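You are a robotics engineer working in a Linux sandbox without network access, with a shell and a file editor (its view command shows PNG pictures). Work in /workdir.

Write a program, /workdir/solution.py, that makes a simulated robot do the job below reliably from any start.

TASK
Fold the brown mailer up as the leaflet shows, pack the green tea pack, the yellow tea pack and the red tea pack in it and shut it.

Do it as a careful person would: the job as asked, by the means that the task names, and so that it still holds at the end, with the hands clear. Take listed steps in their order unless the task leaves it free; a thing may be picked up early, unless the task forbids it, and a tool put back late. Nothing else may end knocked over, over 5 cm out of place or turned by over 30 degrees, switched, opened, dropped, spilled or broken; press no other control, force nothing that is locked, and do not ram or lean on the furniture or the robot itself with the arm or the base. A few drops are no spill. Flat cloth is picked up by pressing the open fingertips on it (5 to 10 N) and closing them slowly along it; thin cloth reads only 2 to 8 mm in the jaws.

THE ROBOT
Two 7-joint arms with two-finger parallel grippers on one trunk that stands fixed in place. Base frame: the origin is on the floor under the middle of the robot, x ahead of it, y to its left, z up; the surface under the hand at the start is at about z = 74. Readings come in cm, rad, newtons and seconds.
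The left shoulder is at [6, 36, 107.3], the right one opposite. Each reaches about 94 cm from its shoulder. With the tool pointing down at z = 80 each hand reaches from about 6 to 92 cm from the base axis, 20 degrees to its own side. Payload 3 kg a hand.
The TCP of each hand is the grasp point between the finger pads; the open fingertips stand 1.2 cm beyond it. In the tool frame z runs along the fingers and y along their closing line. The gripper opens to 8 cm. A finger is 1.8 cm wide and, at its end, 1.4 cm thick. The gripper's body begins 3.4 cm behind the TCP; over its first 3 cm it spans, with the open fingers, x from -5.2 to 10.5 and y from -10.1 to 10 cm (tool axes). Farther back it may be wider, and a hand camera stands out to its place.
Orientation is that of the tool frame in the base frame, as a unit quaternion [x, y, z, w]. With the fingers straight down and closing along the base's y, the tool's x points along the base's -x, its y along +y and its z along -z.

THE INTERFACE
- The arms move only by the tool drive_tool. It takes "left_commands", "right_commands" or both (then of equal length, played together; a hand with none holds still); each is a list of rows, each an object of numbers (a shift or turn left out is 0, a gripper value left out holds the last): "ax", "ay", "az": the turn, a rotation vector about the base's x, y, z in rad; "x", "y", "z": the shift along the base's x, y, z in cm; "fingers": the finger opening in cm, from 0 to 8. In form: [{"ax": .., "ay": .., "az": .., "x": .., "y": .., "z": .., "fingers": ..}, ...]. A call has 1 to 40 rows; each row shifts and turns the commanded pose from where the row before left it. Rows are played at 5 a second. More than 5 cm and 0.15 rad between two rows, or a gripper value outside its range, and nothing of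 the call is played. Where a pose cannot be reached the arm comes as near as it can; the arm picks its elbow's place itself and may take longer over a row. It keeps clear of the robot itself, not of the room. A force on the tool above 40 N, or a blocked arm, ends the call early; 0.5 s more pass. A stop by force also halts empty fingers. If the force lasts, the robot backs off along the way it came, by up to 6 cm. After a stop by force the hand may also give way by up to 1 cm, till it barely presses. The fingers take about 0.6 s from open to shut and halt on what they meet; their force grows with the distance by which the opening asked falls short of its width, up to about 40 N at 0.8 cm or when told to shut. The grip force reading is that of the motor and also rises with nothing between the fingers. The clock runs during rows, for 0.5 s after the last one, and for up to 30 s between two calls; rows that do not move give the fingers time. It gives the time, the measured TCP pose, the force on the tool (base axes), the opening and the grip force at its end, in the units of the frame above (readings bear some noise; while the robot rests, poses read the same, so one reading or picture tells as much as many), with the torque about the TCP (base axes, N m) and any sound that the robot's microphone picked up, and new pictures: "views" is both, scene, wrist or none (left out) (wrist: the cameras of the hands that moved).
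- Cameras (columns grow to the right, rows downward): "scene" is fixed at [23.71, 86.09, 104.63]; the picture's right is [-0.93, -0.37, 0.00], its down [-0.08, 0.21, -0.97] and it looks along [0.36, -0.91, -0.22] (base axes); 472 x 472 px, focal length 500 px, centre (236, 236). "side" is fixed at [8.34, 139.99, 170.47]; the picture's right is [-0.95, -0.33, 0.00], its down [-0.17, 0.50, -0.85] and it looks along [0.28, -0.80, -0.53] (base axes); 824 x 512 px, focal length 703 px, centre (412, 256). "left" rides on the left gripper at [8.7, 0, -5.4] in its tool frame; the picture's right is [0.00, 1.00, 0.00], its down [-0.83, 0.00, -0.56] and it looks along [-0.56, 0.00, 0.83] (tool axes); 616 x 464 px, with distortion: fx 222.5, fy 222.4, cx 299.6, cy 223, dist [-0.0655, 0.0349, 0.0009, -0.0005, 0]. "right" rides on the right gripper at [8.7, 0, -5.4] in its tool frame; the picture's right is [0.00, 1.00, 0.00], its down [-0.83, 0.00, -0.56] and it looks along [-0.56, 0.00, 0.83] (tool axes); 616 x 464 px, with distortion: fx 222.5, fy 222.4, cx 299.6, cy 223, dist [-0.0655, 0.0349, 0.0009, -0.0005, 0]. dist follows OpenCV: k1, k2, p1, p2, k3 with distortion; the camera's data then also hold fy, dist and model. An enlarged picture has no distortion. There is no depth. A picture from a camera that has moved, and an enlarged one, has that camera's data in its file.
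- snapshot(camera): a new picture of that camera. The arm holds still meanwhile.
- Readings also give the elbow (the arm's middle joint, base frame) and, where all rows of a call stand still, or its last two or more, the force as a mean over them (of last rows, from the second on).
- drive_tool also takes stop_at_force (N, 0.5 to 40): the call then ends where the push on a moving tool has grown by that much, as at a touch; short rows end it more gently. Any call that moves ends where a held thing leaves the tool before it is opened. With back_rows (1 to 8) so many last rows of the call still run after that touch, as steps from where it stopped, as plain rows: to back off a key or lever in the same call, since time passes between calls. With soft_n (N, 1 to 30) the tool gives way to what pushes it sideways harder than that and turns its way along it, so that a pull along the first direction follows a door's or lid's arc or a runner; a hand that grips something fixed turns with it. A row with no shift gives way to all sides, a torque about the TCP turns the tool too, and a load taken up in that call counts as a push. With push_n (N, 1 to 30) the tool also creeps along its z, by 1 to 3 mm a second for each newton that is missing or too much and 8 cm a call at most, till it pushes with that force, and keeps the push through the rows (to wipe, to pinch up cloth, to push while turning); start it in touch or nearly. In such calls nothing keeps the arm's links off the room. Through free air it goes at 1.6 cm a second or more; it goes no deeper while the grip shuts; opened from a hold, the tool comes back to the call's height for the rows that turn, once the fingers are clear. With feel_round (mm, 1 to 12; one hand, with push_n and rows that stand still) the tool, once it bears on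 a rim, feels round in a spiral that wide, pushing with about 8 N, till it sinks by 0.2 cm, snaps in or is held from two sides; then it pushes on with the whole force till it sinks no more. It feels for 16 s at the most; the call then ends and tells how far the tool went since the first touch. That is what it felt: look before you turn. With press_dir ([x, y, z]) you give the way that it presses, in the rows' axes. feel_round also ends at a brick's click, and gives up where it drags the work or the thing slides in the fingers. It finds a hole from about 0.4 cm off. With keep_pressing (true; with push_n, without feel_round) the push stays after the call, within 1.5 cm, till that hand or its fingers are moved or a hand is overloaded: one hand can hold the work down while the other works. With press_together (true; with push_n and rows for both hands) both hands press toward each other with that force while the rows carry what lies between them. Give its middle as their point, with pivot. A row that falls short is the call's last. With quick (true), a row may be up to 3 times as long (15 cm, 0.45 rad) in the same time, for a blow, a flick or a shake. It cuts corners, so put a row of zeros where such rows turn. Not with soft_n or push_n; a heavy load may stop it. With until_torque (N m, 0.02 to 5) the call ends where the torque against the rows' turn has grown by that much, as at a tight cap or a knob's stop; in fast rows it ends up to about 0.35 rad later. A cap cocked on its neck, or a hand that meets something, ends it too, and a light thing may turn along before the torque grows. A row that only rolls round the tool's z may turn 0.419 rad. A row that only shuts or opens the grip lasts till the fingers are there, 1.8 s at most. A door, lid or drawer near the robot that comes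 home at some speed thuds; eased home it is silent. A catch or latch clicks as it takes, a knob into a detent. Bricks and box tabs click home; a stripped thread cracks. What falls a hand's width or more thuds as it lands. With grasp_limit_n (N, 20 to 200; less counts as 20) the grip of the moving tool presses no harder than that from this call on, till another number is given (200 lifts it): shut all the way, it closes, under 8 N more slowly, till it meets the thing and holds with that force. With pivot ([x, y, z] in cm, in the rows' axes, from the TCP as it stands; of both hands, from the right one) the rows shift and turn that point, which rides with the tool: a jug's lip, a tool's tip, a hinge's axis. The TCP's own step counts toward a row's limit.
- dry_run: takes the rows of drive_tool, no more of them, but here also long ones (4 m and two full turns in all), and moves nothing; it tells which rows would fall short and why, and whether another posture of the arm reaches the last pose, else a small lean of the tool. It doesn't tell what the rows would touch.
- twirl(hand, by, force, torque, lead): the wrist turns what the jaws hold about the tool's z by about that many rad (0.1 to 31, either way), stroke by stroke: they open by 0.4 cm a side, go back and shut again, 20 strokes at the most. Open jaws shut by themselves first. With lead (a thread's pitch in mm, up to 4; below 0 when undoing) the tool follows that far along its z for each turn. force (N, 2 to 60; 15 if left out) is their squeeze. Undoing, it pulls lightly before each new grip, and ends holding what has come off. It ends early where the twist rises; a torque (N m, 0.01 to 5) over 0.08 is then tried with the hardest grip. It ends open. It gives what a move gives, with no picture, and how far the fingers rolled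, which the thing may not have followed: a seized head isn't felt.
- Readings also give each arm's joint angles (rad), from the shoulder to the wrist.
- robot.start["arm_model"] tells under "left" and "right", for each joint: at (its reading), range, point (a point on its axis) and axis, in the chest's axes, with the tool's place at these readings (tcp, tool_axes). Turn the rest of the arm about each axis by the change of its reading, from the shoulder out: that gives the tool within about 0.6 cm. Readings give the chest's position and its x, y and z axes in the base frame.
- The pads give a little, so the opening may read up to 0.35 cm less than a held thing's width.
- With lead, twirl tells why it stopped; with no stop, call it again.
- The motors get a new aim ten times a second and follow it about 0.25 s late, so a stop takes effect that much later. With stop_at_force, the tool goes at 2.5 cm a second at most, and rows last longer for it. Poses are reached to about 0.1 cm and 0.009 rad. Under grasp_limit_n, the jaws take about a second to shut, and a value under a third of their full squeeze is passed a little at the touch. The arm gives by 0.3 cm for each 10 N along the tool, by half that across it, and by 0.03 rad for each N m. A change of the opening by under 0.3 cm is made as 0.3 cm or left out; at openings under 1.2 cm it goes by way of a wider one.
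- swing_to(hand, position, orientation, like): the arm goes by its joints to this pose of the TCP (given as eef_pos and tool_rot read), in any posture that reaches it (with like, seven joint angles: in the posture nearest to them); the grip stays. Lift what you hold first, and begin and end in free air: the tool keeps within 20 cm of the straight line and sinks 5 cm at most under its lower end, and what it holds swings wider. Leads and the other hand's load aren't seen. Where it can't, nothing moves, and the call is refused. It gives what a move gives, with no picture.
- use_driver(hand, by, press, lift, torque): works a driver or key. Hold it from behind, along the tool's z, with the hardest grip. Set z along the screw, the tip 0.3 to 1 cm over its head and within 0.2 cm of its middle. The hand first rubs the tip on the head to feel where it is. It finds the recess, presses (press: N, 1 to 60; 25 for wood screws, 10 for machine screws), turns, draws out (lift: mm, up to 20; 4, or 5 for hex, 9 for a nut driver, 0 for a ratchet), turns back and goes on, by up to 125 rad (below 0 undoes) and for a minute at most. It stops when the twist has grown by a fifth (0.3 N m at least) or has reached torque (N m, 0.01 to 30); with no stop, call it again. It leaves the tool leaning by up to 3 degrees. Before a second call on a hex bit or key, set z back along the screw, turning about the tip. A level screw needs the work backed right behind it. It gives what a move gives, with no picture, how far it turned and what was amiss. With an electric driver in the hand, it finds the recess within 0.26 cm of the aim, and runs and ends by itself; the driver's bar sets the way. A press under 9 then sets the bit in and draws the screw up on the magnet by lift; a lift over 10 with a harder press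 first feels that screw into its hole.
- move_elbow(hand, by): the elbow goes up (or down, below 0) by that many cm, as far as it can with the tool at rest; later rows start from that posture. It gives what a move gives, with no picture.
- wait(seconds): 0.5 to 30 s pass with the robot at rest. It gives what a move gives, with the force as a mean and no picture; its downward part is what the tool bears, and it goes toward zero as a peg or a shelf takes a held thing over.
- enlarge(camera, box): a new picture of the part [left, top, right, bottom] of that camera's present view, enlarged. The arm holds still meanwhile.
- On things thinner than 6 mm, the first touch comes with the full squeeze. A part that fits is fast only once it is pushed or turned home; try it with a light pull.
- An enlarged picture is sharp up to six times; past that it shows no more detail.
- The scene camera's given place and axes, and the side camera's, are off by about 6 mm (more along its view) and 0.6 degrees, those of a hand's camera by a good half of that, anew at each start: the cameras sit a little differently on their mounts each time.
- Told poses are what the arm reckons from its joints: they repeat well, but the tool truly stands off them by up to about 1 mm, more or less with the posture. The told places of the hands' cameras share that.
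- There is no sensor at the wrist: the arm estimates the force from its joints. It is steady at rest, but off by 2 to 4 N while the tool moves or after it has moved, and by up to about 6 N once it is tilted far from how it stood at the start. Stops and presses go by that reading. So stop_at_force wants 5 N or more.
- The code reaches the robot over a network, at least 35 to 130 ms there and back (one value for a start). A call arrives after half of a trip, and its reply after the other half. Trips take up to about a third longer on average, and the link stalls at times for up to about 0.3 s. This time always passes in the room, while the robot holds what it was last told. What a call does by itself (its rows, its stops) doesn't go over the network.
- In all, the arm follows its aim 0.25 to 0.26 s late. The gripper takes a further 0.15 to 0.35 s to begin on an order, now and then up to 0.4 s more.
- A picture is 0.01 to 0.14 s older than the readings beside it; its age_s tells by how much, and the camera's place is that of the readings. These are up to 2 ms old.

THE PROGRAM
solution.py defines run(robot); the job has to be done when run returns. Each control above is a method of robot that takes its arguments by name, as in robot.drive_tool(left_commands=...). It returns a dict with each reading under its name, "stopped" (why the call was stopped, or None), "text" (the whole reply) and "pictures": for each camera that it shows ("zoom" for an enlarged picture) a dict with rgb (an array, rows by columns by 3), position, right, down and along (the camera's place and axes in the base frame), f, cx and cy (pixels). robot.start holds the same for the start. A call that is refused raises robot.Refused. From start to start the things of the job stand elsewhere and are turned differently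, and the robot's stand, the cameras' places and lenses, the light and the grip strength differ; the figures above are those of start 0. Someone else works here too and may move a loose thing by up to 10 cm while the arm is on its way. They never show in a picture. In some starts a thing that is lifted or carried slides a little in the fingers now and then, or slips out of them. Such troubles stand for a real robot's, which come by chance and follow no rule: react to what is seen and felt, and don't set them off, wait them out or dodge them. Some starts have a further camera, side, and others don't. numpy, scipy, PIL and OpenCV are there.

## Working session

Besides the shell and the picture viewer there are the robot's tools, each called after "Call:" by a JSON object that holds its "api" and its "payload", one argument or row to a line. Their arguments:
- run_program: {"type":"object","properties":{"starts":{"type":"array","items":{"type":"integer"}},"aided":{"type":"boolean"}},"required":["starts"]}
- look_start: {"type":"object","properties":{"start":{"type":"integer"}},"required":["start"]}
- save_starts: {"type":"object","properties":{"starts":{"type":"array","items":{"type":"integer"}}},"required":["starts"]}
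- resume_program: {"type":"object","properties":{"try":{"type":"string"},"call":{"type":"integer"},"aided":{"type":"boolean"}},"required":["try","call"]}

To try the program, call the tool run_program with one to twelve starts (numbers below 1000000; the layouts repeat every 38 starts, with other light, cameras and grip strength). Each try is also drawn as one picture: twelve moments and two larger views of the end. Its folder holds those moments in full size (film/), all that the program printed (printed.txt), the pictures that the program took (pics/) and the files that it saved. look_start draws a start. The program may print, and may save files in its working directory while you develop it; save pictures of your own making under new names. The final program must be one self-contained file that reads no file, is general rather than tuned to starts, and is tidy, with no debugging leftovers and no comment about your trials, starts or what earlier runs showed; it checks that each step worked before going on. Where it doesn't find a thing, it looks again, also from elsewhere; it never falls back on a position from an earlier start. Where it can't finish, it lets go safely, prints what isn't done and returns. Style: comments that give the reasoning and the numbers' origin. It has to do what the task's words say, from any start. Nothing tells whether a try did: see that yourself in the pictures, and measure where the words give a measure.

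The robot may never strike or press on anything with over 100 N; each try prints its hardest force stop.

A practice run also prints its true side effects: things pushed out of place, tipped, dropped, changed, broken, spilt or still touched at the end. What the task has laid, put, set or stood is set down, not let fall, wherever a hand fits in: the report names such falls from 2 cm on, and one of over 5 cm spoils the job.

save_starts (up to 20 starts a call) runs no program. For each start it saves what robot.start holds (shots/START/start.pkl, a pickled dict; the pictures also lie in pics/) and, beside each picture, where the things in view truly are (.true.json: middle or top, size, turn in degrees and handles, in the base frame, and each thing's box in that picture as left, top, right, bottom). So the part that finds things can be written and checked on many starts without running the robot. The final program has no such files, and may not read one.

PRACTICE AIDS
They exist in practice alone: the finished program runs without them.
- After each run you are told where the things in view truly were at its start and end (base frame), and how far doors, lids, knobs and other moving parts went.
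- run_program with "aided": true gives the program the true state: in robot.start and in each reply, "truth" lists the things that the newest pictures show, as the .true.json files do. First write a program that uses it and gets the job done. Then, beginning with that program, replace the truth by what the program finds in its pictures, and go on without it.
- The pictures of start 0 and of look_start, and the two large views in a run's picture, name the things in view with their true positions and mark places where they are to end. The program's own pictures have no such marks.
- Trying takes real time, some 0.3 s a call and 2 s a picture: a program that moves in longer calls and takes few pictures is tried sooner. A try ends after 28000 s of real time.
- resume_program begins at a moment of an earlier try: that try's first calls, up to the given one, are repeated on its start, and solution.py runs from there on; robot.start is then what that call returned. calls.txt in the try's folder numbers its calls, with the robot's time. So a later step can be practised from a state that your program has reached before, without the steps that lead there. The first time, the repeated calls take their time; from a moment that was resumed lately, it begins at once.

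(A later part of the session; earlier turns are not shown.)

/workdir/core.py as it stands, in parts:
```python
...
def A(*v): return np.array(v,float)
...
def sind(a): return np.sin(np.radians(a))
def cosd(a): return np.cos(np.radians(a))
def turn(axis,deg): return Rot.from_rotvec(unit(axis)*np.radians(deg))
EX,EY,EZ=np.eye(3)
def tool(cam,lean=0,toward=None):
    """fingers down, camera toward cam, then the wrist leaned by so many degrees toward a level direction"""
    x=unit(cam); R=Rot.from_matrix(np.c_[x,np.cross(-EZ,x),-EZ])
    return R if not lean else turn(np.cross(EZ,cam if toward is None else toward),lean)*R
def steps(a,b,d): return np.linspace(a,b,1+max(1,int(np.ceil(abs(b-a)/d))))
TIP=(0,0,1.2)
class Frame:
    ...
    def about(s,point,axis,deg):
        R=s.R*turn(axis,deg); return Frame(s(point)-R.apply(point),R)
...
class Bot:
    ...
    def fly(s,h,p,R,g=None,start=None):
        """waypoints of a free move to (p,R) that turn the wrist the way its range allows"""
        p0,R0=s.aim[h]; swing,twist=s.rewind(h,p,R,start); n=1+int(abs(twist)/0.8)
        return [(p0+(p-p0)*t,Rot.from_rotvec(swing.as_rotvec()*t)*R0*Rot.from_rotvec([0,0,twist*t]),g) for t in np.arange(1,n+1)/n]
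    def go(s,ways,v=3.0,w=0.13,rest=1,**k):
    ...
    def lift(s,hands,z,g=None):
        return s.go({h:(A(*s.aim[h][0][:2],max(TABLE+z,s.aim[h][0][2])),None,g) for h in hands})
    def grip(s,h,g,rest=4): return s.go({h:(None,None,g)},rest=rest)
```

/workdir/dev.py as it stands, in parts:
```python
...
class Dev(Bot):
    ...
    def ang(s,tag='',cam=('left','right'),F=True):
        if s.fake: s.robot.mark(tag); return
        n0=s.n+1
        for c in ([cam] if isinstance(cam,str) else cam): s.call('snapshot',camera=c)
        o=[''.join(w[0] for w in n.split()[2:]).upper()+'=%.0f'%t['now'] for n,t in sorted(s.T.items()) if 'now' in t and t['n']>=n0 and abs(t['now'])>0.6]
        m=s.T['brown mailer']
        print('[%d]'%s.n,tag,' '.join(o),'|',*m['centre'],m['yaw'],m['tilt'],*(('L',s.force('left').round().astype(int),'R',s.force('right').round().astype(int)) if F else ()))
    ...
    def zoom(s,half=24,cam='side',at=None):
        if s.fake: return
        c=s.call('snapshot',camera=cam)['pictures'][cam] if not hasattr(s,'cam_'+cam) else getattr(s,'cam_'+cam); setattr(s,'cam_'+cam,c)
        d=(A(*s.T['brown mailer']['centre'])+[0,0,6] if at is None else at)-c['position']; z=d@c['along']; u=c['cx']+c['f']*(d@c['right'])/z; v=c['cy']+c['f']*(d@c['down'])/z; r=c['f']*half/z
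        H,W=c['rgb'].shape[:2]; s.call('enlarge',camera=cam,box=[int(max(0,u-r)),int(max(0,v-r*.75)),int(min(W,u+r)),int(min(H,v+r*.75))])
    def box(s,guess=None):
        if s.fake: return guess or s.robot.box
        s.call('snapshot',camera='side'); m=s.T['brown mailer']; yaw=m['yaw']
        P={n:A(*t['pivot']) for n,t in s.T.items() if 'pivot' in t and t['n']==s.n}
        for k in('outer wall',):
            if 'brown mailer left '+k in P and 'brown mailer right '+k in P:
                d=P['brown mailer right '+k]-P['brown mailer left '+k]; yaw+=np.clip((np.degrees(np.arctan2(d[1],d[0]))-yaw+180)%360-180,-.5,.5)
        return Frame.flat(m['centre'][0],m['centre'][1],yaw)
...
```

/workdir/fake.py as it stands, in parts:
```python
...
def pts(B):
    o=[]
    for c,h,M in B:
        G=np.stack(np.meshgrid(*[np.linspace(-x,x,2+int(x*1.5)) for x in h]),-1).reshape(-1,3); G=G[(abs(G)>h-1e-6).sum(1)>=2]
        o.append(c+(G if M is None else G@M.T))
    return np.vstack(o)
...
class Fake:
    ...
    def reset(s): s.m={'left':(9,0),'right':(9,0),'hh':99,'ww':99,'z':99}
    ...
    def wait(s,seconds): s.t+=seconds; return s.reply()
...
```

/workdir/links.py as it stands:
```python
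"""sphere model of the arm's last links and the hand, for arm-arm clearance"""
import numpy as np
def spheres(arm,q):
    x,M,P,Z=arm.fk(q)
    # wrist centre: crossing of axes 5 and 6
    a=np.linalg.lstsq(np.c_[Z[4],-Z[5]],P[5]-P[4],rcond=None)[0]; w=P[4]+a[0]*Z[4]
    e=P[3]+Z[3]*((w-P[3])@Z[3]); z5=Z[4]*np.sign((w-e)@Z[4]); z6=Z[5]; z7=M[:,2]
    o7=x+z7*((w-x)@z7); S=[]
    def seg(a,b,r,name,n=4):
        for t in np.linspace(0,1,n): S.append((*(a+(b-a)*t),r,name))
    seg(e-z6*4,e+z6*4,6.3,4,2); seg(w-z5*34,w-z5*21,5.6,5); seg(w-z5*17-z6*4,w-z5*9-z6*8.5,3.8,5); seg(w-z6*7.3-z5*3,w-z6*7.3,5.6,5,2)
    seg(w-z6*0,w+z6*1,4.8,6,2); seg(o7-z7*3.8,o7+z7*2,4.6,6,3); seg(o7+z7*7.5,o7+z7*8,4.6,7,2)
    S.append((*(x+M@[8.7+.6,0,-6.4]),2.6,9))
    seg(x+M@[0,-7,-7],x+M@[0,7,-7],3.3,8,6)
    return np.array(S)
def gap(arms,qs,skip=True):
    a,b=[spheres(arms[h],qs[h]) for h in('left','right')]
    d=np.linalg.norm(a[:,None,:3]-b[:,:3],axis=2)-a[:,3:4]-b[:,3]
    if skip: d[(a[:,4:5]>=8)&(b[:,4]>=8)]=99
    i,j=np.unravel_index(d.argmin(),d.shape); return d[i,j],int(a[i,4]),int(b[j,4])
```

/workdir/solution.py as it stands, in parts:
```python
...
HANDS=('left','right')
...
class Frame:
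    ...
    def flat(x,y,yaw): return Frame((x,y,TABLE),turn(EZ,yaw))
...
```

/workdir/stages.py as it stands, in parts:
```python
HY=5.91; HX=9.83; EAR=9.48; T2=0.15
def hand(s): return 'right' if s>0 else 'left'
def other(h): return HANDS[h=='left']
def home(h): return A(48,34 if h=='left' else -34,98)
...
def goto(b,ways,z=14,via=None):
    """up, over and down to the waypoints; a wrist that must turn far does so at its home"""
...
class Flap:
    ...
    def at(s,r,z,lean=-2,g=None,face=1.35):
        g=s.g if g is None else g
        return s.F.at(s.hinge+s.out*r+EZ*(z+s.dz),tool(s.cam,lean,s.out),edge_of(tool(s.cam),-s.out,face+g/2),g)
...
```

Call:
{"api": "resume_program", "payload": {
  "try": "runs/057_start26",
  "call": 251,
  "aided": true
}}

```text
start 26: the program ran to its end; ended at 431 s after 29 calls; force stops 0; side effects: none; picture: runs/058_start26/film.png
truly, at the start (base frame, cm): brown mailer middle [59.0, -10.0, 74.1], turned -91.0 degrees; green tea pack middle [79.3, 19.6, 75.5], turned -99.0 degrees; brown mailer inside top [59.4, -10.0, 74.3], turned -91.0 degrees; yellow tea pack middle [70.9, -37.1, 75.5], turned 90.0 degrees; red tea pack middle [87.6, -27.3, 75.5], turned 176.0 degrees; brown mailer left inner wall middle [59.3, 9.1, 74.1], turned to 0.0 degrees (shut 90.0, open 0.0); brown mailer left wall top middle [59.2, 5.9, 74.1], turned to 0.0 degrees (shut 90.0, open 0.0); brown mailer left front ear middle [50.5, 2.2, 74.1], turned to -0.0 degrees (shut 90.0, open 0.0); brown mailer left outer wall middle [59.2, 2.7, 74.1], turned to -0.0 degrees (shut 90.0, open 0.0); brown mailer left back ear middle [67.8, 2.0, 74.1], turned to 0.0 degrees (shut 90.0, open 0.0); brown mailer front wall middle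 [50.3, -9.9, 74.1], turned to -0.0 degrees (shut 90.0, open 0.0); brown mailer right front ear middle [50.2, -22.0, 74.1], turned to -0.0 degrees (shut 90.0, open 0.0); brown mailer right inner wall middle [58.8, -29.2, 74.1], turned to 0.0 degrees (shut 90.0, open 0.0); brown mailer right wall top middle [58.8, -26.0, 74.1], turned to 0.0 degrees (shut 90.0, open 0.0); brown mailer back wall middle [67.8, -10.1, 74.1], turned to -0.0 degrees (shut 90.0, open 0.0); brown mailer left lid wing middle [76.7, 0.6, 74.1], turned to 0.0 degrees (shut 90.0, open 0.0)
truly, at the end (base frame, cm): brown mailer middle [56.7, 0.3, 74.1], turned -104.0 degrees; green tea pack middle [58.1, 6.0, 75.8], turned -104.0 degrees; brown mailer inside top [57.1, 0.2, 74.3], turned -104.0 degrees; yellow tea pack middle [57.0, 2.0, 75.8], turned 76.0 degrees; red tea pack middle [55.6, -3.7, 75.8], turned -105.0 degrees; brown mailer right lid wing middle [59.9, -11.7, 85.8], turned to 0.3 degrees (shut 90.0, open 0.0); brown mailer right wall top middle [54.4, -9.0, 79.9], turned to 90.5 degrees (shut 90.0, open 0.0); brown mailer left wall top middle [59.0, 9.5, 80.0], turned to 87.5 degrees (shut 90.0, open 0.0); brown mailer left lid wing middle [65.1, 9.3, 85.8], turned to 0.0 degrees (shut 90.0, open 0.0); brown mailer left front ear middle [55.8, 10.3, 76.9], turned to 89.5 degrees (shut 90.0, open 0.0); brown mailer right outer wall middle [54.3, -9.3, 77.1], turned to 89.5 degrees (shut 90.0, open 0.0); brown mailer right inner wall middle [54.5, -8.6, 77.1], turned to 88.8 degrees (shut 90.0, open 0.0); brown mailer left outer wall middle [59.1, 9.8, 77.1], turned to 89.5 degrees (shut 90.0, open 0.0); brown mailer left inner wall middle [58.9, 9.2, 77.1], turned to 91.7 degrees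 (shut 90.0, open 0.0); brown mailer left back ear middle [62.2, 8.7, 76.9], turned to 89.5 degrees (shut 90.0, open 0.0); brown mailer tuck flap middle [62.6, -1.2, 94.0], turned to -0.0 degrees (shut 90.0, open 0.0)
truly, parts that move: brown mailer left inner wall turns from 90 (shut) to 0 (open) degrees: 0 at the start, 0 to 91.7 on the way, 91.7 at the end; brown mailer left wall top turns from 90 (shut) to 0 (open) degrees: 0 at the start, 0 to 87.6 on the way, 87.5 at the end; brown mailer left front ear turns from 90 (shut) to 0 (open) degrees: -0 at the start, -0 to 89.5 on the way, 89.5 at the end; brown mailer left outer wall turns from 90 (shut) to 0 (open) degrees: -0 at the start, -0 to 89.5 on the way, 89.5 at the end; brown mailer left back ear turns from 90 (shut) to 0 (open) degrees: 0 at the start, 0 to 89.5 on the way, 89.5 at the end; brown mailer front wall turns from 90 (shut) to 0 (open) degrees: -0 at the start, -0 to 90.1 on the way, 90.1 at the end; brown mailer right front ear turns from 90 (shut) to 0 (open) degrees: -0 at the start, -0 to -0 on the way, -0 at the end; brown mailer right inner wall turns from 90 (shut) to 0 (open) degrees: 0 at the start, 0 to 88.8 on the way, 88.8 at the end
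pack 3.85
[27]  LBE=90 LIW=92 LOW=90 LWT=88 RIW=89 ROW=90 RWT=90 | 56.7 0.3 74.1 -104.0 0 L [ 1  5 -2] R [0 1 0]
[array([-5.9, -0. ,  1.8]), array([-1.7, -0.1,  1.8]), array([ 4.1, -0.1,  1.8])]
```

```bash
cd /workdir
cat >> stages.py <<'E'
LID=A(0,HY,5.94); WING=8.72; LIDL=11.44
def lid_frame(F,lam=0): return F.about(LID,EX,lam)
def tuck_frame(F,lam,t): return lid_frame(F,lam).about(LID+[0,0,LIDL],EX,t)
def tuck_grip(F,X,cam,lam=0,t=0,back=0,g=None): return tuck_frame(F,lam,t).at(LID+[X,0,LIDL+3.9],tool(cam*EX),(0,0,back),g)
def fold_wing(b,F,s):
    h,hh=hand(s),hand(-s); R=tool(-s*EX,85,s*EX); G=3.4
    def pad(x,y,g=None): return F.at(LID+[s*(WING+x),y+G/2,6.3],R,TIP,g)
    goto(b,{hh:tuck_grip(F,4*s,-s,back=4,g=6)},z=26); b.go({hh:tuck_grip(F,4*s,-s)},v=1.5); b.grip(hh,0); b.go({hh:tuck_grip(F,4*s,-s,back=-0.1)})
    b.go({h:b.fly(h,*pad(14,3,G))},v=4.8,w=0.148); b.go({h:pad(3.9,2.3)}); b.ang('ready')
    arc=lambda w,r,y0:pad(r*cosd(w)+T2*sind(w),y0-r*sind(w)+T2*cosd(w))
    b.go({h:[arc(w,np.interp(w,[0,40],[3.9,4.3]),1.35) for w in steps(0,45,7)]},v=1); b.ang('45')
    b.go({h:[arc(w,4.3,1.35) for w in steps(45,90,7)]},v=1); b.ang('90')
    b.go({h:[pad(-1.4,-2.8),pad(-2.9,-2.15)]},v=0.6); b.ang('138')
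    b.grip(h,1.2); b.wait(4); b.ang('squeezed'); print(b.r[h+'_opening'])
    b.grip(h,G); b.go({h:[pad(-1.4,-2.8),pad(1.5,-2.95)]},v=0.6); b.go({h:pad(14,-1)}); b.ang('rest')
def leave_tuck(b,h): b.grip(h,6); b.lift([h],27); b.go({h:(home(h)+[0,0,3],None)},v=4.8)
def upright(b,h): b.go({h:b.fly(h,home(h),tool(-EX),8)},v=4.8,w=0.148)
E
cat > e.py <<'E'
def run(robot):
    b=Dev(robot); F=b.box()
    fold_wing(b,F,1); b.zoom(); upright(b,'right'); leave_tuck(b,'left'); F=b.box(); fold_wing(b,F,-1); b.zoom()
E
./mk; python3 fake.py 56.7 0.3 -104
```

```text
ready          L 0.43 j4 R 0.38 j4 hand-hand 8.2 links 12.5 body-z 7.5 t=18
45             L 9.00 j0 R 0.85 j4 hand-hand 7.5 links 11.5 body-z 7.5 t=20
90             L 9.00 j0 R 0.84 j4 hand-hand 4.7 links 9.4 body-z 7.5 t=22
138            L 9.00 j0 R 0.86 j4 hand-hand 2.5 links 7.3 body-z 7.5 t=24
squeezed       L 9.00 j0 R 9.00 j0 hand-hand 2.5 links 7.3 body-z 99.0 t=30
1.2
rest           L 9.00 j0 R 0.79 j4 hand-hand 2.5 links 7.3 body-z 7.5 t=35
ready          L 0.47 j4 R 0.43 j4 hand-hand 8.2 links 12.5 body-z 7.5 t=62
45             L 0.74 j2 R 9.00 j0 hand-hand 7.5 links 11.5 body-z 7.5 t=64
90             L 0.83 j2 R 9.00 j0 hand-hand 4.7 links 9.4 body-z 7.5 t=67
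138            L 0.84 j2 R 9.00 j0 hand-hand 2.5 links 7.3 body-z 7.5 t=68
squeezed       L 9.00 j0 R 9.00 j0 hand-hand 2.5 links 7.3 body-z 99.0 t=74
1.2
rest           L 0.74 j2 R 9.00 j0 hand-hand 2.5 links 7.3 body-z 7.5 t=79
```

Call:
{"api": "resume_program", "payload": {
  "try": "runs/058_start26",
  "call": 278,
  "aided": true
}}

```text
start 26: the program ran to its end; ended at 518 s after 65 calls; force stops 0; side effects: parcel flap is still touched; picture: runs/059_start26/film.png
truly, at the start (base frame, cm): brown mailer middle [59.0, -10.0, 74.1], turned -91.0 degrees; green tea pack middle [79.3, 19.6, 75.5], turned -99.0 degrees; brown mailer inside top [59.4, -10.0, 74.3], turned -91.0 degrees; yellow tea pack middle [70.9, -37.1, 75.5], turned 90.0 degrees; red tea pack middle [87.6, -27.3, 75.5], turned 176.0 degrees; brown mailer left inner wall middle [59.3, 9.1, 74.1], turned to 0.0 degrees (shut 90.0, open 0.0); brown mailer left wall top middle [59.2, 5.9, 74.1], turned to 0.0 degrees (shut 90.0, open 0.0); brown mailer left front ear middle [50.5, 2.2, 74.1], turned to -0.0 degrees (shut 90.0, open 0.0); brown mailer left outer wall middle [59.2, 2.7, 74.1], turned to -0.0 degrees (shut 90.0, open 0.0); brown mailer left back ear middle [67.8, 2.0, 74.1], turned to 0.0 degrees (shut 90.0, open 0.0); brown mailer front wall middle [50.3, -9.9, 74.1], turned to -0.0 degrees (shut 90.0, open 0.0); brown mailer right front ear middle [50.2, -22.0, 74.1], turned to -0.0 degrees (shut 90.0, open 0.0); brown mailer right inner wall middle [58.8, -29.2, 74.1], turned to 0.0 degrees (shut 90.0, open 0.0); brown mailer right wall top middle [58.8, -26.0, 74.1], turned to 0.0 degrees (shut 90.0, open 0.0); brown mailer back wall middle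 [67.8, -10.1, 74.1], turned to -0.0 degrees (shut 90.0, open 0.0); brown mailer left lid wing middle [76.7, 0.6, 74.1], turned to 0.0 degrees (shut 90.0, open 0.0)
truly, at the end (base frame, cm): brown mailer middle [56.5, 0.4, 74.1], turned -104.0 degrees; green tea pack middle [57.9, 6.1, 75.8], turned -104.0 degrees; brown mailer inside top [56.9, 0.3, 74.3], turned -104.0 degrees; yellow tea pack middle [56.8, 2.1, 75.8], turned 76.0 degrees; red tea pack middle [55.4, -3.5, 75.8], turned -105.0 degrees; brown mailer tuck flap middle [62.0, -1.0, 94.0], turned to -1.1 degrees (shut 90.0, open 0.0); brown mailer lid middle [62.1, -1.0, 85.7], turned to 0.7 degrees (shut 90.0, open 0.0); brown mailer left lid wing middle [62.2, 7.7, 85.8], turned to 96.4 degrees (shut 90.0, open 0.0); brown mailer right lid wing middle [57.9, -8.7, 85.8], turned to 95.6 degrees (shut 90.0, open 0.0); brown mailer left wall top middle [58.8, 9.6, 80.0], turned to 87.4 degrees (shut 90.0, open 0.0); brown mailer left outer wall middle [58.9, 10.0, 77.1], turned to 89.5 degrees (shut 90.0, open 0.0); brown mailer back wall middle [62.2, -1.1, 77.1], turned to 90.1 degrees (shut 90.0, open 0.0); brown mailer left inner wall middle [58.7, 9.3, 77.1], turned to 91.8 degrees (shut 90.0, open 0.0); brown mailer left front ear middle [55.7, 10.4, 76.9], turned to 89.5 degrees (shut 90.0, open 0.0); brown mailer right wall top middle [54.1, -8.8, 80.0], turned to 90.4 degrees (shut 90.0, open 0.0); brown mailer front wall middle [50.8, 1.9, 77.0], turned to 90.1 degrees (shut 90.0, open 0.0)
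truly, parts that move: brown mailer left inner wall turns from 90 (shut) to 0 (open) degrees: 0 at the start, 0 to 91.8 on the way, 91.8 at the end; brown mailer left wall top turns from 90 (shut) to 0 (open) degrees: 0 at the start, 0 to 87.5 on the way, 87.4 at the end; brown mailer left front ear turns from 90 (shut) to 0 (open) degrees: -0 at the start, -0 to 89.5 on the way, 89.5 at the end; brown mailer left outer wall turns from 90 (shut) to 0 (open) degrees: -0 at the start, -0 to 89.5 on the way, 89.5 at the end; brown mailer left back ear turns from 90 (shut) to 0 (open) degrees: 0 at the start, 0 to 89.5 on the way, 89.5 at the end; brown mailer front wall turns from 90 (shut) to 0 (open) degrees: -0 at the start, -0 to 90.1 on the way, 90.1 at the end; brown mailer right front ear turns from 90 (shut) to 0 (open) degrees: -0 at the start, -0 to -0 on the way, -0 at the end; brown mailer right inner wall turns from 90 (shut) to 0 (open) degrees: 0 at the start, 0 to 88.9 on the way, 88.9 at the end
[11] ready BW=90 FW=90 LWT=88 RBE=90 RIW=89 ROW=90 RWT=90 | 56.7 0.3 74.1 -104.0 0 L [0 2 1] R [1 1 0]
[14] 45 BW=90 FW=90 LWT=88 L=-1 RBE=90 RIW=89 RLW=45 ROW=90 RWT=90 | 56.5 0.4 74.1 -105.0 0 L [-2  2  2] R [ 5  0 -2]
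[17] 90 BW=90 FW=90 LWT=88 L=-1 RBE=90 RIW=89 RLW=91 ROW=90 RWT=90 | 56.5 0.4 74.1 -105.0 0 L [0 3 1] R [ 1 -2  1]
[20] 138 BW=90 FW=90 LWT=88 L=-1 RBE=90 RIW=89 RLW=146 ROW=90 RWT=90 TF=1 | 56.5 0.5 74.2 -104.0 0 L [1 3 1] R [0 0 0]
[24] squeezed BW=90 FW=90 LBE=90 LWT=88 L=-1 RIW=89 RLW=163 ROW=90 RWT=90 TF=1 | 56.5 0.4 74.1 -104.0 0 L [0 2 1] R [1 1 1]
1.22
[29] rest BW=90 FW=90 LWT=88 L=-1 RBE=90 RIW=89 RLW=96 ROW=90 RWT=90 TF=1 | 56.5 0.4 74.1 -104.0 0 L [0 2 1] R [ 1  4 -1]
[46] ready BW=90 FW=90 LFE=90 LIW=92 LOW=90 LWT=88 RIW=89 RLW=96 RWT=90 TF=-1 | 56.4 0.4 74.1 -104.0 0 L [3 0 1] R [ 0 -2  4]
[49] 45 BW=90 FW=90 LFE=90 LIW=92 LLW=39 LOW=90 LWT=88 L=-1 RLW=96 RWT=90 | 56.2 0.4 74.1 -103.0 0 L [ 6 -1  0] R [-1  0  4]
[52] 90 BW=90 FW=90 LFE=90 LIW=92 LLW=89 LOW=90 LWT=88 L=-1 RLW=96 RWT=90 | 56.2 0.4 74.1 -104.0 0 L [3 3 1] R [-1 -1  4]
[55] 138 BW=90 FW=90 LFE=90 LIW=92 LLW=148 LOW=90 LWT=88 L=-1 RLW=96 RWT=90 | 56.2 0.4 74.2 -104.0 0 L [2 3 2] R [ 0 -2  4]
[59] squeezed BW=90 FW=90 LFE=90 LIW=92 LLW=163 LOW=90 LWT=87 RLW=96 RWT=90 | 56.5 0.4 74.1 -104.0 0 L [0 2 1] R [ 0 -1  4]
1.25
[64] rest BW=90 FW=90 LFE=90 LIW=92 LLW=96 LOW=90 LWT=87 L=1 RLW=96 RWT=90 TF=-1 | 56.5 0.4 74.1 -104.0 0 L [3 1 0] R [-1 -1  4]
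```

```bash
cd /workdir
cat >> stages.py <<'E'
def fingertip(F,panel,point,R,g=0):
    """shut fingers whose end lies on a panel's outer face round point; the edge that touches stays put as the panel tilts"""
    R=F.R*R; x=R.apply(EX); n=panel.R.apply(EY); u=panel.R.apply(EZ); e=-0.9*np.sign(x@n)
    return (panel(point)+u*e*np.sign(x@u)-R.apply((e,0,1.2)),R,g)
def on_tuck(F,lam,t,off=0,r=3.9): return fingertip(F,tuck_frame(F,lam,t),LID+[0,T2+off,LIDL+r],tool(-EY),None)
def on_lid(F,lam,off=0,r=4.2,g=None): return fingertip(F,lid_frame(F,lam),LID+[0,T2+off,r],tool(EY,30),g)
def path(*pts,d=5):
    return [tuple(np.add(a,np.subtract(c,a)*t)) for a,c in zip(pts,pts[1:]) for t in steps(0,1,d/max(1e-3,np.abs(np.subtract(c,a)).max()))[1:]]
def prebend(b,F,h,s):
    b.go({h:[tuck_grip(F,4*s,-s,*a) for a in path((0,0),(-5,62))]}); b.wait(3); b.ang('prebent',h)
    b.go({h:[tuck_grip(F,4*s,-s,*a) for a in path((-5,62),(0,36))]}); b.grip(h,5); b.go({h:tuck_grip(F,4*s,-s,0,36,5)}); b.ang('left',h)
def bend_tuck(b,F,h):
    b.grip(h,0); b.go({h:b.fly(h,*on_tuck(F,0,36,2.5))}); b.go({h:on_tuck(F,0,36)},v=0.6); b.ang('touch',h)
    P=(0,36),(12,60),(15,76),(20,108),(35,95),(52,85)
    for a,c in zip(P,P[1:]): b.go({h:[on_tuck(F,*x) for x in path(a,c,d=4)]},v=0.8); b.ang(str(c))
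E
cat > e.py <<'E'
def run(robot):
    b=Dev(robot); F=b.box(); h='right'
    if b.fake: goto(b,{h:tuck_grip(F,-4,1)},z=26); b.ang('pre')
    b.go({'left':b.fly('left',home('left'),tool(-EX),8)},v=4.8,w=0.148)
    prebend(b,F,h,-1); b.lift([h],29); bend_tuck(b,F,h); b.zoom(16)
E
./mk; python3 fake.py 56.7 0.3 -104;  python3 fake.py 50 0.3 -104
```

```text
pre            L 9.00 j0 R 0.39 j4 hand-hand -2.7 links 0.5 body-z 24.7 t=7
prebent        L 0.43 j4 R 1.09 j4 hand-hand -1.4 links 5.1 body-z 12.8 t=15
left           L 9.00 j0 R 1.06 j4 hand-hand 11.8 links 10.4 body-z 13.6 t=19
touch          L 9.00 j0 R 1.07 j4 hand-hand 11.2 links 10.5 body-z 23.6 t=27
(12, 60)       L 9.00 j0 R 1.12 j4 hand-hand 13.9 links 20.2 body-z 23.4 t=30
(15, 76)       L 9.00 j0 R 1.09 j4 hand-hand 13.5 links 19.7 body-z 21.7 t=32
(20, 108)      L 9.00 j0 R 1.07 j4 hand-hand 13.3 links 19.5 body-z 19.6 t=34
(35, 95)       L 9.00 j0 R 1.00 j4 hand-hand 12.4 links 18.4 body-z 18.1 t=35
(52, 85)       L 9.00 j0 R 0.95 j4 hand-hand 12.3 links 17.5 body-z 15.5 t=37
pre            L 9.00 j0 R 0.39 j4 hand-hand -3.2 links -3.3 body-z 24.7 t=7
prebent        L 0.43 j4 R 0.93 j4 hand-hand -2.2 links -0.1 body-z 12.8 t=15
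left           L 9.00 j0 R 0.90 j4 hand-hand 13.4 links 9.6 body-z 13.6 t=19
touch          L 9.00 j0 R 0.90 j4 hand-hand 11.2 links 9.7 body-z 23.6 t=27
(12, 60)       L 9.00 j0 R 0.91 j4 hand-hand 13.0 links 18.9 body-z 23.4 t=30
(15, 76)       L 9.00 j0 R 0.88 j4 hand-hand 12.8 links 18.6 body-z 21.7 t=31
(20, 108)      L 9.00 j0 R 0.86 j4 hand-hand 12.7 links 18.5 body-z 19.6 t=34
(35, 95)       L 9.00 j0 R 0.81 j4 hand-hand 12.3 links 17.5 body-z 18.1 t=35
(52, 85)       L 9.00 j0 R 0.76 j4 hand-hand 12.3 links 17.1 body-z 15.5 t=37
```

Call:
{"api": "resume_program", "payload": {
  "try": "runs/059_start26",
  "call": 342,
  "aided": true
}}

```text
start 26: the program ran to its end; ended at 553 s after 31 calls; force stops 0; side effects: parcel flap is still touched; picture: runs/060_start26/film.png
truly, at the start (base frame, cm): brown mailer middle [59.0, -10.0, 74.1], turned -91.0 degrees; green tea pack middle [79.3, 19.6, 75.5], turned -99.0 degrees; brown mailer inside top [59.4, -10.0, 74.3], turned -91.0 degrees; yellow tea pack middle [70.9, -37.1, 75.5], turned 90.0 degrees; red tea pack middle [87.6, -27.3, 75.5], turned 176.0 degrees; brown mailer left inner wall middle [59.3, 9.1, 74.1], turned to 0.0 degrees (shut 90.0, open 0.0); brown mailer left wall top middle [59.2, 5.9, 74.1], turned to 0.0 degrees (shut 90.0, open 0.0); brown mailer left front ear middle [50.5, 2.2, 74.1], turned to -0.0 degrees (shut 90.0, open 0.0); brown mailer left outer wall middle [59.2, 2.7, 74.1], turned to -0.0 degrees (shut 90.0, open 0.0); brown mailer left back ear middle [67.8, 2.0, 74.1], turned to 0.0 degrees (shut 90.0, open 0.0); brown mailer front wall middle [50.3, -9.9, 74.1], turned to -0.0 degrees (shut 90.0, open 0.0); brown mailer right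 front ear middle [50.2, -22.0, 74.1], turned to -0.0 degrees (shut 90.0, open 0.0); brown mailer right inner wall middle [58.8, -29.2, 74.1], turned to 0.0 degrees (shut 90.0, open 0.0); brown mailer right wall top middle [58.8, -26.0, 74.1], turned to 0.0 degrees (shut 90.0, open 0.0); brown mailer back wall middle [67.8, -10.1, 74.1], turned to -0.0 degrees (shut 90.0, open 0.0); brown mailer left lid wing middle [76.7, 0.6, 74.1], turned to 0.0 degrees (shut 90.0, open 0.0)
truly, at the end (base frame, cm): brown mailer middle [59.1, -0.4, 74.1], turned -104.0 degrees; green tea pack middle [60.3, 5.4, 75.8], turned -104.0 degrees; brown mailer inside top [59.5, -0.4, 74.3], turned -104.0 degrees; yellow tea pack middle [59.2, 1.5, 75.8], turned 76.0 degrees; red tea pack middle [57.8, -4.2, 75.8], turned -105.0 degrees; brown mailer tuck flap middle [57.1, 0.2, 90.2], turned to 60.1 degrees (shut 90.0, open 0.0); brown mailer front wall middle [53.4, 1.1, 77.0], turned to 90.1 degrees (shut 90.0, open 0.0); brown mailer lid middle [62.2, -1.1, 85.1], turned to 26.1 degrees (shut 90.0, open 0.0); brown mailer left lid wing middle [62.4, 7.6, 84.2], turned to 96.3 degrees (shut 90.0, open 0.0); brown mailer right lid wing middle [58.2, -8.9, 84.2], turned to 95.5 degrees (shut 90.0, open 0.0); brown mailer left wall top middle [61.5, 8.9, 80.0], turned to 87.4 degrees (shut 90.0, open 0.0); brown mailer right wall top middle [56.8, -9.6, 80.0], turned to 90.3 degrees (shut 90.0, open 0.0); brown mailer left inner wall middle [61.4, 8.5, 77.1], turned to 91.9 degrees (shut 90.0, open 0.0); brown mailer right inner wall middle [56.9, -9.2, 77.1], turned to 89.0 degrees (shut 90.0, open 0.0); brown mailer left outer wall middle [61.6, 9.2, 77.1], turned to 89.5 degrees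 (shut 90.0, open 0.0); brown mailer right outer wall middle [56.7, -9.9, 77.1], turned to 89.5 degrees (shut 90.0, open 0.0)
truly, parts that move: brown mailer left inner wall turns from 90 (shut) to 0 (open) degrees: 0 at the start, 0 to 91.9 on the way, 91.9 at the end; brown mailer left wall top turns from 90 (shut) to 0 (open) degrees: 0 at the start, 0 to 87.5 on the way, 87.4 at the end; brown mailer left front ear turns from 90 (shut) to 0 (open) degrees: -0 at the start, -0 to 89.5 on the way, 89.5 at the end; brown mailer left outer wall turns from 90 (shut) to 0 (open) degrees: -0 at the start, -0 to 89.5 on the way, 89.5 at the end; brown mailer left back ear turns from 90 (shut) to 0 (open) degrees: 0 at the start, 0 to 89.5 on the way, 89.5 at the end; brown mailer front wall turns from 90 (shut) to 0 (open) degrees: -0 at the start, -0 to 90.1 on the way, 90.1 at the end; brown mailer right front ear turns from 90 (shut) to 0 (open) degrees: -0 at the start, -0 to -0 on the way, -0 at the end; brown mailer right inner wall turns from 90 (shut) to 0 (open) degrees: 0 at the start, 0 to 89 on the way, 89 at the end
[5] prebent BW=91 FW=90 LFE=90 LIW=92 LLW=96 LOW=90 LWT=87 L=14 RLW=96 RWT=90 TF=40 | 60.7 -0.7 74.3 -104.0 1 L [ 1  2 -3] R [-4  1  1]
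[9] left BW=91 FW=90 LFE=90 LIW=92 LLW=96 LOW=90 LWT=87 L=1 RLW=96 RWT=90 TF=20 | 59.1 -0.3 74.1 -104.0 0 L [ 1  2 -3] R [-4  1  0]
[14] touch BW=91 FW=90 LIW=92 LLW=96 LOW=90 LWT=87 L=3 RIW=89 RLW=96 RWT=90 TF=34 | 59.1 -0.3 74.1 -104.0 0 L [ 1  2 -3] R [1 0 6]
[17] (12, 60) BW=91 FW=90 LIW=92 LLW=96 LOW=90 LWT=87 L=15 RIW=89 RLW=96 RWT=90 TF=54 | 59.1 -0.3 74.1 -104.0 0 L [ 1  2 -3] R [ 0 -1  6]
[20] (15, 76) BW=91 FW=90 LIW=92 LLW=96 LOW=90 LWT=87 L=17 RIW=89 RLW=96 RWT=90 TF=70 | 59.1 -0.3 74.1 -104.0 0 L [ 1  2 -2] R [0 1 5]
[23] (20, 108) BW=91 FW=90 LIW=92 LLW=96 LOW=90 LWT=87 L=21 RIW=89 RLW=96 RWT=90 TF=88 | 59.1 -0.3 74.1 -104.0 0 L [ 1  2 -3] R [-2  0  5]
[26] (35, 95) FW=90 LIW=92 LLW=96 LOW=90 LWT=87 L=36 RIW=89 RLW=96 ROW=90 RWT=90 TF=75 | 59.1 -0.3 74.1 -104.0 0 L [ 1  2 -3] R [1 0 3]
[29] (52, 85) FW=90 LIW=92 LLW=96 LOW=90 LWT=87 L=26 RIW=89 RLW=96 ROW=90 RWT=90 TF=60 | 59.1 -0.4 74.1 -104.0 0 L [ 1  2 -3] R [0 0 2]
```

```bash
cd /workdir; python3 - <<'E'
s=open('stages.py').read()
i=s.index("def fingertip("); j=s.index("def path(")
s=s[:i]+s[j:]
i=s.index("def prebend")
s=s[:i]+'''def backstop(F,h,gap,g=None):
    s=1 if h=='right' else -1
    return F.at((0,HY+T2+gap,4.6),turn(EY,15*s)*tool(EY,40),(-0.9,0,1.2),g)
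def place_backstop(b,F,h):
    p,R,_=backstop(F,h,3); side=F.R.apply(EX)*(1 if h=='right' else -1)
    b.go({h:b.fly(h,p+side*27+[0,0,9],R,4)},v=4.8,w=0.148); b.go({h:[(p+side*10+[0,0,3],R),(p,R)]}); b.go({h:backstop(F,h,0)},v=0.6)
def prebend(b,F,h,s):
    b.go({h:[tuck_grip(F,4*s,-s,*a) for a in path((0,0),(0,58))]}); b.wait(3); b.ang('prebent')
    b.go({h:[tuck_grip(F,4*s,-s,*a) for a in path((0,58),(0,33))]}); b.grip(h,5); b.go({h:tuck_grip(F,4*s,-s,0,33,5)}); b.ang('left')
def corner(F,h,lam,t,lean=0,up=0,out=0):
    """shut fingers as a wall in front of the tuck and the palm as a roof over it"""
    T=tuck_frame(Frame((0,0,0),Rot.identity()),lam,t); P=np.array([T(LID+[0,y,LIDL+r]) for r in np.linspace(0,5.16,27) for y in(T2,-T2)]+[lid_frame(Frame((0,0,0),Rot.identity()),lam)(LID+[0,T2,LIDL])])
    L=turn(EX,lean); P=L.inv().apply(P); z=P[:,2].max()-4.6+up; P=P[P[:,2]>=z-0.05]
    y=(P[:,1]-np.interp(P[:,2]-z,[0,1.5,1.8,4.25],[1.35,1.43,1.5,2.48])).min()-out
    return F.at(L.apply((0,y,z)),L*tool(EX if h=='right' else -EX))
def shut_lid(b,F,h):
    b.grip(h,0); b.go({h:b.fly(h,*corner(F,h,0,33,0,2.5,1.5))}); b.go({h:corner(F,h,0,33,0,0.3,0.2)},v=0.6); b.ang('touch')
    P=(0,33,0),(-3,60,0),(-3,93,0),(30,60,0),(68,58,0),(63,85,10),(58,110,16),(65,110,16)
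    for a,c in zip(P,P[1:]): b.go({h:[corner(F,h,*x) for x in path(a,c,d=3)]},v=0.8,rest=2); b.ang(str(c))
    b.zoom(14)
    b.go({h:[corner(F,h,65,110,16,0,1.0),corner(F,h,70,100,0,0,0.9)]},v=0.3); b.ang('in')
    b.go({h:F.at((0,-8.9,1.45),tool(EX if h=='right' else -EX))},v=0.5,rest=2); b.ang('down'); b.wait(3)
    b.lift([h],12); b.wait(5); b.ang('free')
'''
open('stages.py','w').write(s)
E
cat > e.py <<'E'
def run(robot):
    b=Dev(robot); F=b.box(); h='right'
    if b.fake: goto(b,{h:tuck_grip(F,-4,1)},z=26); b.ang('pre')
    b.go({'left':b.fly('left',home('left'),tool(-EX),8)},v=4.8,w=0.148)
    place_backstop(b,F,'left'); b.ang('stop')
    prebend(b,F,h,-1); b.lift([h],26); shut_lid(b,F,h); b.zoom(14)
E
./mk; python3 fake.py 56.7 0.3 -104
```

```text
pre            L 9.00 j0 R 0.39 j4 hand-hand -2.7 links 0.5 body-z 24.7 t=7
stop           L -4.93 j2 R 9.00 j0 hand-hand -1.4 links -7.8 body-z 1.0 t=19
prebent        L 9.00 j0 R 1.07 j4 hand-hand 2.7 links -6.9 body-z 12.7 t=25
left           L 9.00 j0 R 1.08 j4 hand-hand 6.2 links -5.5 body-z 13.7 t=29
touch          L 9.00 j0 R 1.07 j4 hand-hand 4.2 links -6.4 body-z 22.1 t=35
(-3, 60, 0)    L 9.00 j0 R 1.10 j4 hand-hand 3.6 links -5.0 body-z 20.3 t=38
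(-3, 93, 0)    L 9.00 j0 R 1.07 j4 hand-hand 2.3 links -4.2 body-z 17.5 t=41
(30, 60, 0)    L 9.00 j0 R 0.92 j4 hand-hand 2.9 links -3.1 body-z 16.0 t=44
(68, 58, 0)    L 9.00 j0 R 0.87 j4 hand-hand 5.7 links 0.7 body-z 10.4 t=47
(63, 85, 10)   L 9.00 j0 R 0.86 j4 hand-hand 5.5 links 2.6 body-z 8.6 t=50
(58, 110, 16)  L 9.00 j0 R 0.86 j4 hand-hand 4.6 links 4.1 body-z 8.2 t=53
(65, 110, 16)  L 9.00 j0 R 0.88 j4 hand-hand 4.2 links 4.4 body-z 7.2 t=54
in             L 9.00 j0 R 0.87 j4 hand-hand 4.5 links 1.0 body-z 6.9 t=56
down           L 9.00 j0 R 0.92 j4 hand-hand 4.6 links 1.1 body-z 6.1 t=59
free           L 9.00 j0 R 0.89 j4 hand-hand 5.0 links 1.4 body-z 8.4 t=68
```

```bash
cd /workdir; python3 - <<'E'
s=open('stages.py').read()
i=s.index("def backstop("); j=s.index("def corner(")
s=s[:i]+'''def backstop(F,gap,up=0,g=None): return F.at((0,HY+T2+gap,3.2+up),tool(EY,20),(-0.9,0,1.2),g)
def place_backstop(b,F,h):
    p,R,_=backstop(F,4); side=F.R.apply(EX)*(1 if h=='right' else -1)
    b.go({h:b.fly(h,p+side*25+[0,0,9],R,5)},v=4.8,w=0.148); b.go({h:[(p+side*10+[0,0,3],R),(p,R)]}); b.go({h:backstop(F,0)},v=0.5)
def prebend(b,F,h,s):
    G=Frame(F.p-[0,0,0.35],F.R)
    b.go({h:[tuck_grip(G,4*s,-s,*a) for a in [(0,0)]+path((0,0),(0,50))]}); b.wait(3); b.ang('prebent')
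    b.go({h:[tuck_grip(G,4*s,-s,*a) for a in path((0,50),(0,28))]}); b.grip(h,5); b.go({h:tuck_grip(F,4*s,-s,0,28,5)}); b.ang('left')
'''+s[j:]
i=s.index("def shut_lid(")
s=s[:i]+'''def shut_lid(b,F,h):
    def run(*P):
        for a,c in zip(P,P[1:]): b.go({h:[corner(F,h,*x) for x in path(a,c,d=3)]},v=0.8,rest=2); b.ang(str(c))
    b.grip(h,0); b.go({h:b.fly(h,*corner(F,h,0,28,0,2.5,1.5))}); b.go({h:corner(F,h,0,28,0,0.3,0.8)},v=0.6); b.ang('touch')
    run((0,28,0,0,.8),(-3,60,0,0,.8),(-3,93,0,0,.8),(30,60,0,0,.8),(66,56,0,0,.8))
    place_backstop(b,F,other(h)); b.ang('stop')
    run((66,56,0,0,.8),(66,62,0,0,0),(63,85,10,0,-.1),(58,110,16,0,-.3),(65,110,16,0,-.3))
    b.zoom(14)
    b.go({h:[corner(F,h,65,110,16,0,0.8),corner(F,h,70,100,0,0,0.9)]},v=0.3); b.ang('in')
    b.go({h:F.at((0,-8.9,1.45),tool(EX if h=='right' else -EX))},v=0.5,rest=2); b.ang('down'); b.wait(3)
    b.lift([h],12); b.wait(5); b.ang('free')
'''
open('stages.py','w').write(s)
E
sed -i "/place_backstop/d" e.py; ./mk; python3 fake.py 56.7 0.3 -104 | tail -9
```

```text
(66, 56, 0, 0, 0.8) L 9.00 j0 R 0.85 j4 hand-hand 15.9 links 16.2 body-z 10.7 t=37
stop           L 0.39 j2 R 9.00 j0 hand-hand 5.2 links -0.8 body-z 4.4 t=48
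(66, 62, 0, 0, 0) L 9.00 j0 R 0.87 j4 hand-hand 4.0 links -1.9 body-z 10.7 t=49
(63, 85, 10, 0, -0.1) L 9.00 j0 R 0.86 j4 hand-hand 3.6 links -1.6 body-z 8.7 t=51
(58, 110, 16, 0, -0.3) L 9.00 j0 R 0.86 j4 hand-hand 2.8 links -0.4 body-z 8.3 t=54
(65, 110, 16, 0, -0.3) L 9.00 j0 R 0.88 j4 hand-hand 2.4 links -0.7 body-z 7.3 t=56
in             L 9.00 j0 R 0.87 j4 hand-hand 2.2 links -3.1 body-z 7.0 t=58
down           L 9.00 j0 R 0.92 j4 hand-hand 2.2 links -2.8 body-z 6.1 t=60
free           L 9.00 j0 R 0.89 j4 hand-hand 2.7 links -3.2 body-z 8.4 t=70
```

```bash
cd /workdir; cat > /tmp/f.py <<'E'
import sys; sys.path.insert(0,'/workdir')
from fake import *
G={}; exec(open('solution.py').read(),G); globals().update({k:v for k,v in G.items() if k[0]!='_'})
for box in (56.7,0.3,-104),(56,0,-90),(49,0,-100):
  F=Frame.flat(*box); print(box)
  for h in HANDS:
    hh=other(h); s=1 if hh=='right' else -1; o=[]
    for back,sl in (20,0),(20,20),(20,35),(30,20),(30,35):
        r=Fake(F); b=Dev(r); R=turn(EY,s*sl)*tool(EY,back)
        b.go({hh:b.fly(hh,home(hh),F.R*R),h:b.fly(h,home(h),corner(F,h,66,62)[1])}); b.go({h:corner(F,h,66,62),hh:F.at((0,6.1,3.8),R,(-.9,0,1.2),0)}); r.reset()
        b.go({hh:(b.aim[hh][0]+[0,0,.01],None),h:[corner(F,h,58,110,16),corner(F,h,70,100,0,0,.9),F.at((0,-8.9,1.45),tool(-s*EX))]})
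        m=r.m; o.append('%d/%d: %.1f %.1f hh%.1f w%.1f z%.1f q6 %.1f|'%(back,sl,m['left'][0],m['right'][0],m['hh'],m['ww'],m['z'],r.q[h][5]))
    print(' front',h,*o)
E
python3 /tmp/f.py
```

```text
(56.7, 0.3, -104)
 front left 20/0: 0.7 0.8 hh2.2 w5.4 z5.0 q6 0.4| 20/20: 0.7 0.8 hh2.1 w6.0 z3.1 q6 0.4| 20/35: 0.7 0.7 hh2.2 w7.1 z0.4 q6 0.4| 30/20: 0.7 0.7 hh3.2 w7.9 z2.2 q6 0.4| 30/35: 0.7 0.6 hh3.3 w8.7 z-0.4 q6 0.4|
 front right 20/0: 0.6 0.9 hh2.2 w-2.8 z5.0 q6 0.4| 20/20: 0.6 0.9 hh2.1 w1.6 z3.1 q6 0.4| 20/35: 0.4 0.9 hh2.2 w5.3 z0.4 q6 0.4| 30/20: 0.4 0.9 hh3.2 w3.2 z2.2 q6 0.4| 30/35: 0.4 0.9 hh3.3 w6.8 z-0.4 q6 0.4|
(56, 0, -90)
 front left 20/0: 0.8 0.7 hh2.2 w5.4 z5.0 q6 0.4| 20/20: 0.8 0.7 hh2.1 w6.0 z3.1 q6 0.4| 20/35: 0.8 0.5 hh2.2 w7.1 z0.4 q6 0.4| 30/20: 0.8 0.6 hh3.2 w7.9 z2.2 q6 0.4| 30/35: 0.8 0.5 hh3.3 w8.7 z-0.4 q6 0.4|
 front right 20/0: 0.7 0.8 hh2.2 w-1.0 z5.0 q6 0.4| 20/20: 0.7 0.8 hh2.1 w3.1 z3.1 q6 0.4| 20/35: 0.5 0.8 hh2.2 w6.2 z0.4 q6 0.4| 30/20: 0.6 0.8 hh3.2 w6.3 z2.2 q6 0.4| 30/35: 0.5 0.8 hh3.3 w8.4 z-0.4 q6 0.4|
(49, 0, -100)
 front left 20/0: 0.6 0.9 hh2.2 w5.4 z5.0 q6 0.3| 20/20: 0.6 0.9 hh2.1 w6.0 z3.1 q6 0.3| 20/35: 0.6 0.7 hh2.2 w7.1 z0.4 q6 0.3| 30/20: 0.6 0.8 hh3.2 w7.9 z2.2 q6 0.3| 30/35: 0.6 0.6 hh3.3 w8.7 z-0.4 q6 0.3|
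 front right 20/0: 0.8 0.7 hh2.2 w-0.6 z5.0 q6 0.3| 20/20: 0.7 0.7 hh2.1 w3.1 z3.1 q6 0.3| 20/35: 0.5 0.7 hh2.2 w6.2 z0.4 q6 0.3| 30/20: 0.6 0.7 hh3.2 w6.4 z2.2 q6 0.3| 30/35: 0.5 0.7 hh3.3 w8.4 z-0.4 q6 0.3|
```

```bash
cd /workdir; cat > e.py <<'E'
def run(robot):
    b=Dev(robot); F=b.box(); h='right'
    if b.fake: goto(b,{h:tuck_grip(F,-4,1)},z=26); b.ang('pre')
    b.go({'left':b.fly('left',home('left'),tool(-EX),8)},v=4.8,w=0.148)
    prebend(b,F,h,-1); b.lift([h],22); upright(b,h); b.lift(['left'],27); shut_lid(b,F,'left'); b.zoom(14)
E
./mk; python3 fake.py 56.7 0.3 -104 | cut -c1-100
```

```text
pre            L 9.00 j0 R 0.39 j4 hand-hand -2.7 links 0.5 body-z 24.7 t=7
prebent        L 0.43 j4 R 1.08 j4 hand-hand -1.4 links 5.1 body-z 14.0 t=14
left           L 9.00 j0 R 1.09 j4 hand-hand 11.8 links 11.5 body-z 14.9 t=19
touch          L 0.47 j4 R 0.43 j4 hand-hand 13.6 links 12.7 body-z 22.3 t=30
(-3, 60, 0, 0, 0.8) L 1.05 j4 R 9.00 j0 hand-hand 19.7 links 19.9 body-z 20.3 t=33
(-3, 93, 0, 0, 0.8) L 1.02 j4 R 9.00 j0 hand-hand 19.8 links 20.1 body-z 17.5 t=36
(30, 60, 0, 0, 0.8) L 0.79 j4 R 9.00 j0 hand-hand 20.4 links 20.3 body-z 16.0 t=39
(66, 56, 0, 0, 0.8) L 0.71 j4 R 9.00 j0 hand-hand 21.2 links 21.5 body-z 10.7 t=43
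stop           L 9.00 j0 R 0.46 j4 hand-hand 5.2 links 8.2 body-z 4.4 t=52
(66, 62, 0, 0, 0) L 0.73 j4 R 9.00 j0 hand-hand 4.0 links 7.0 body-z 10.7 t=54
(63, 85, 10, 0, -0.1) L 0.72 j4 R 9.00 j0 hand-hand 3.6 links 6.6 body-z 8.7 t=56
(58, 110, 16, 0, -0.3) L 0.72 j4 R 9.00 j0 hand-hand 2.8 links 5.3 body-z 8.3 t=59
(65, 110, 16, 0, -0.3) L 0.76 j4 R 9.00 j0 hand-hand 2.4 links 5.3 body-z 7.3 t=60
in             L 0.75 j4 R 9.00 j0 hand-hand 2.2 links 5.4 body-z 7.0 t=63
down           L 0.82 j4 R 9.00 j0 hand-hand 2.2 links 5.5 body-z 6.1 t=65
free           L 0.78 j4 R 9.00 j0 hand-hand 2.7 links 5.1 body-z 8.4 t=75
```

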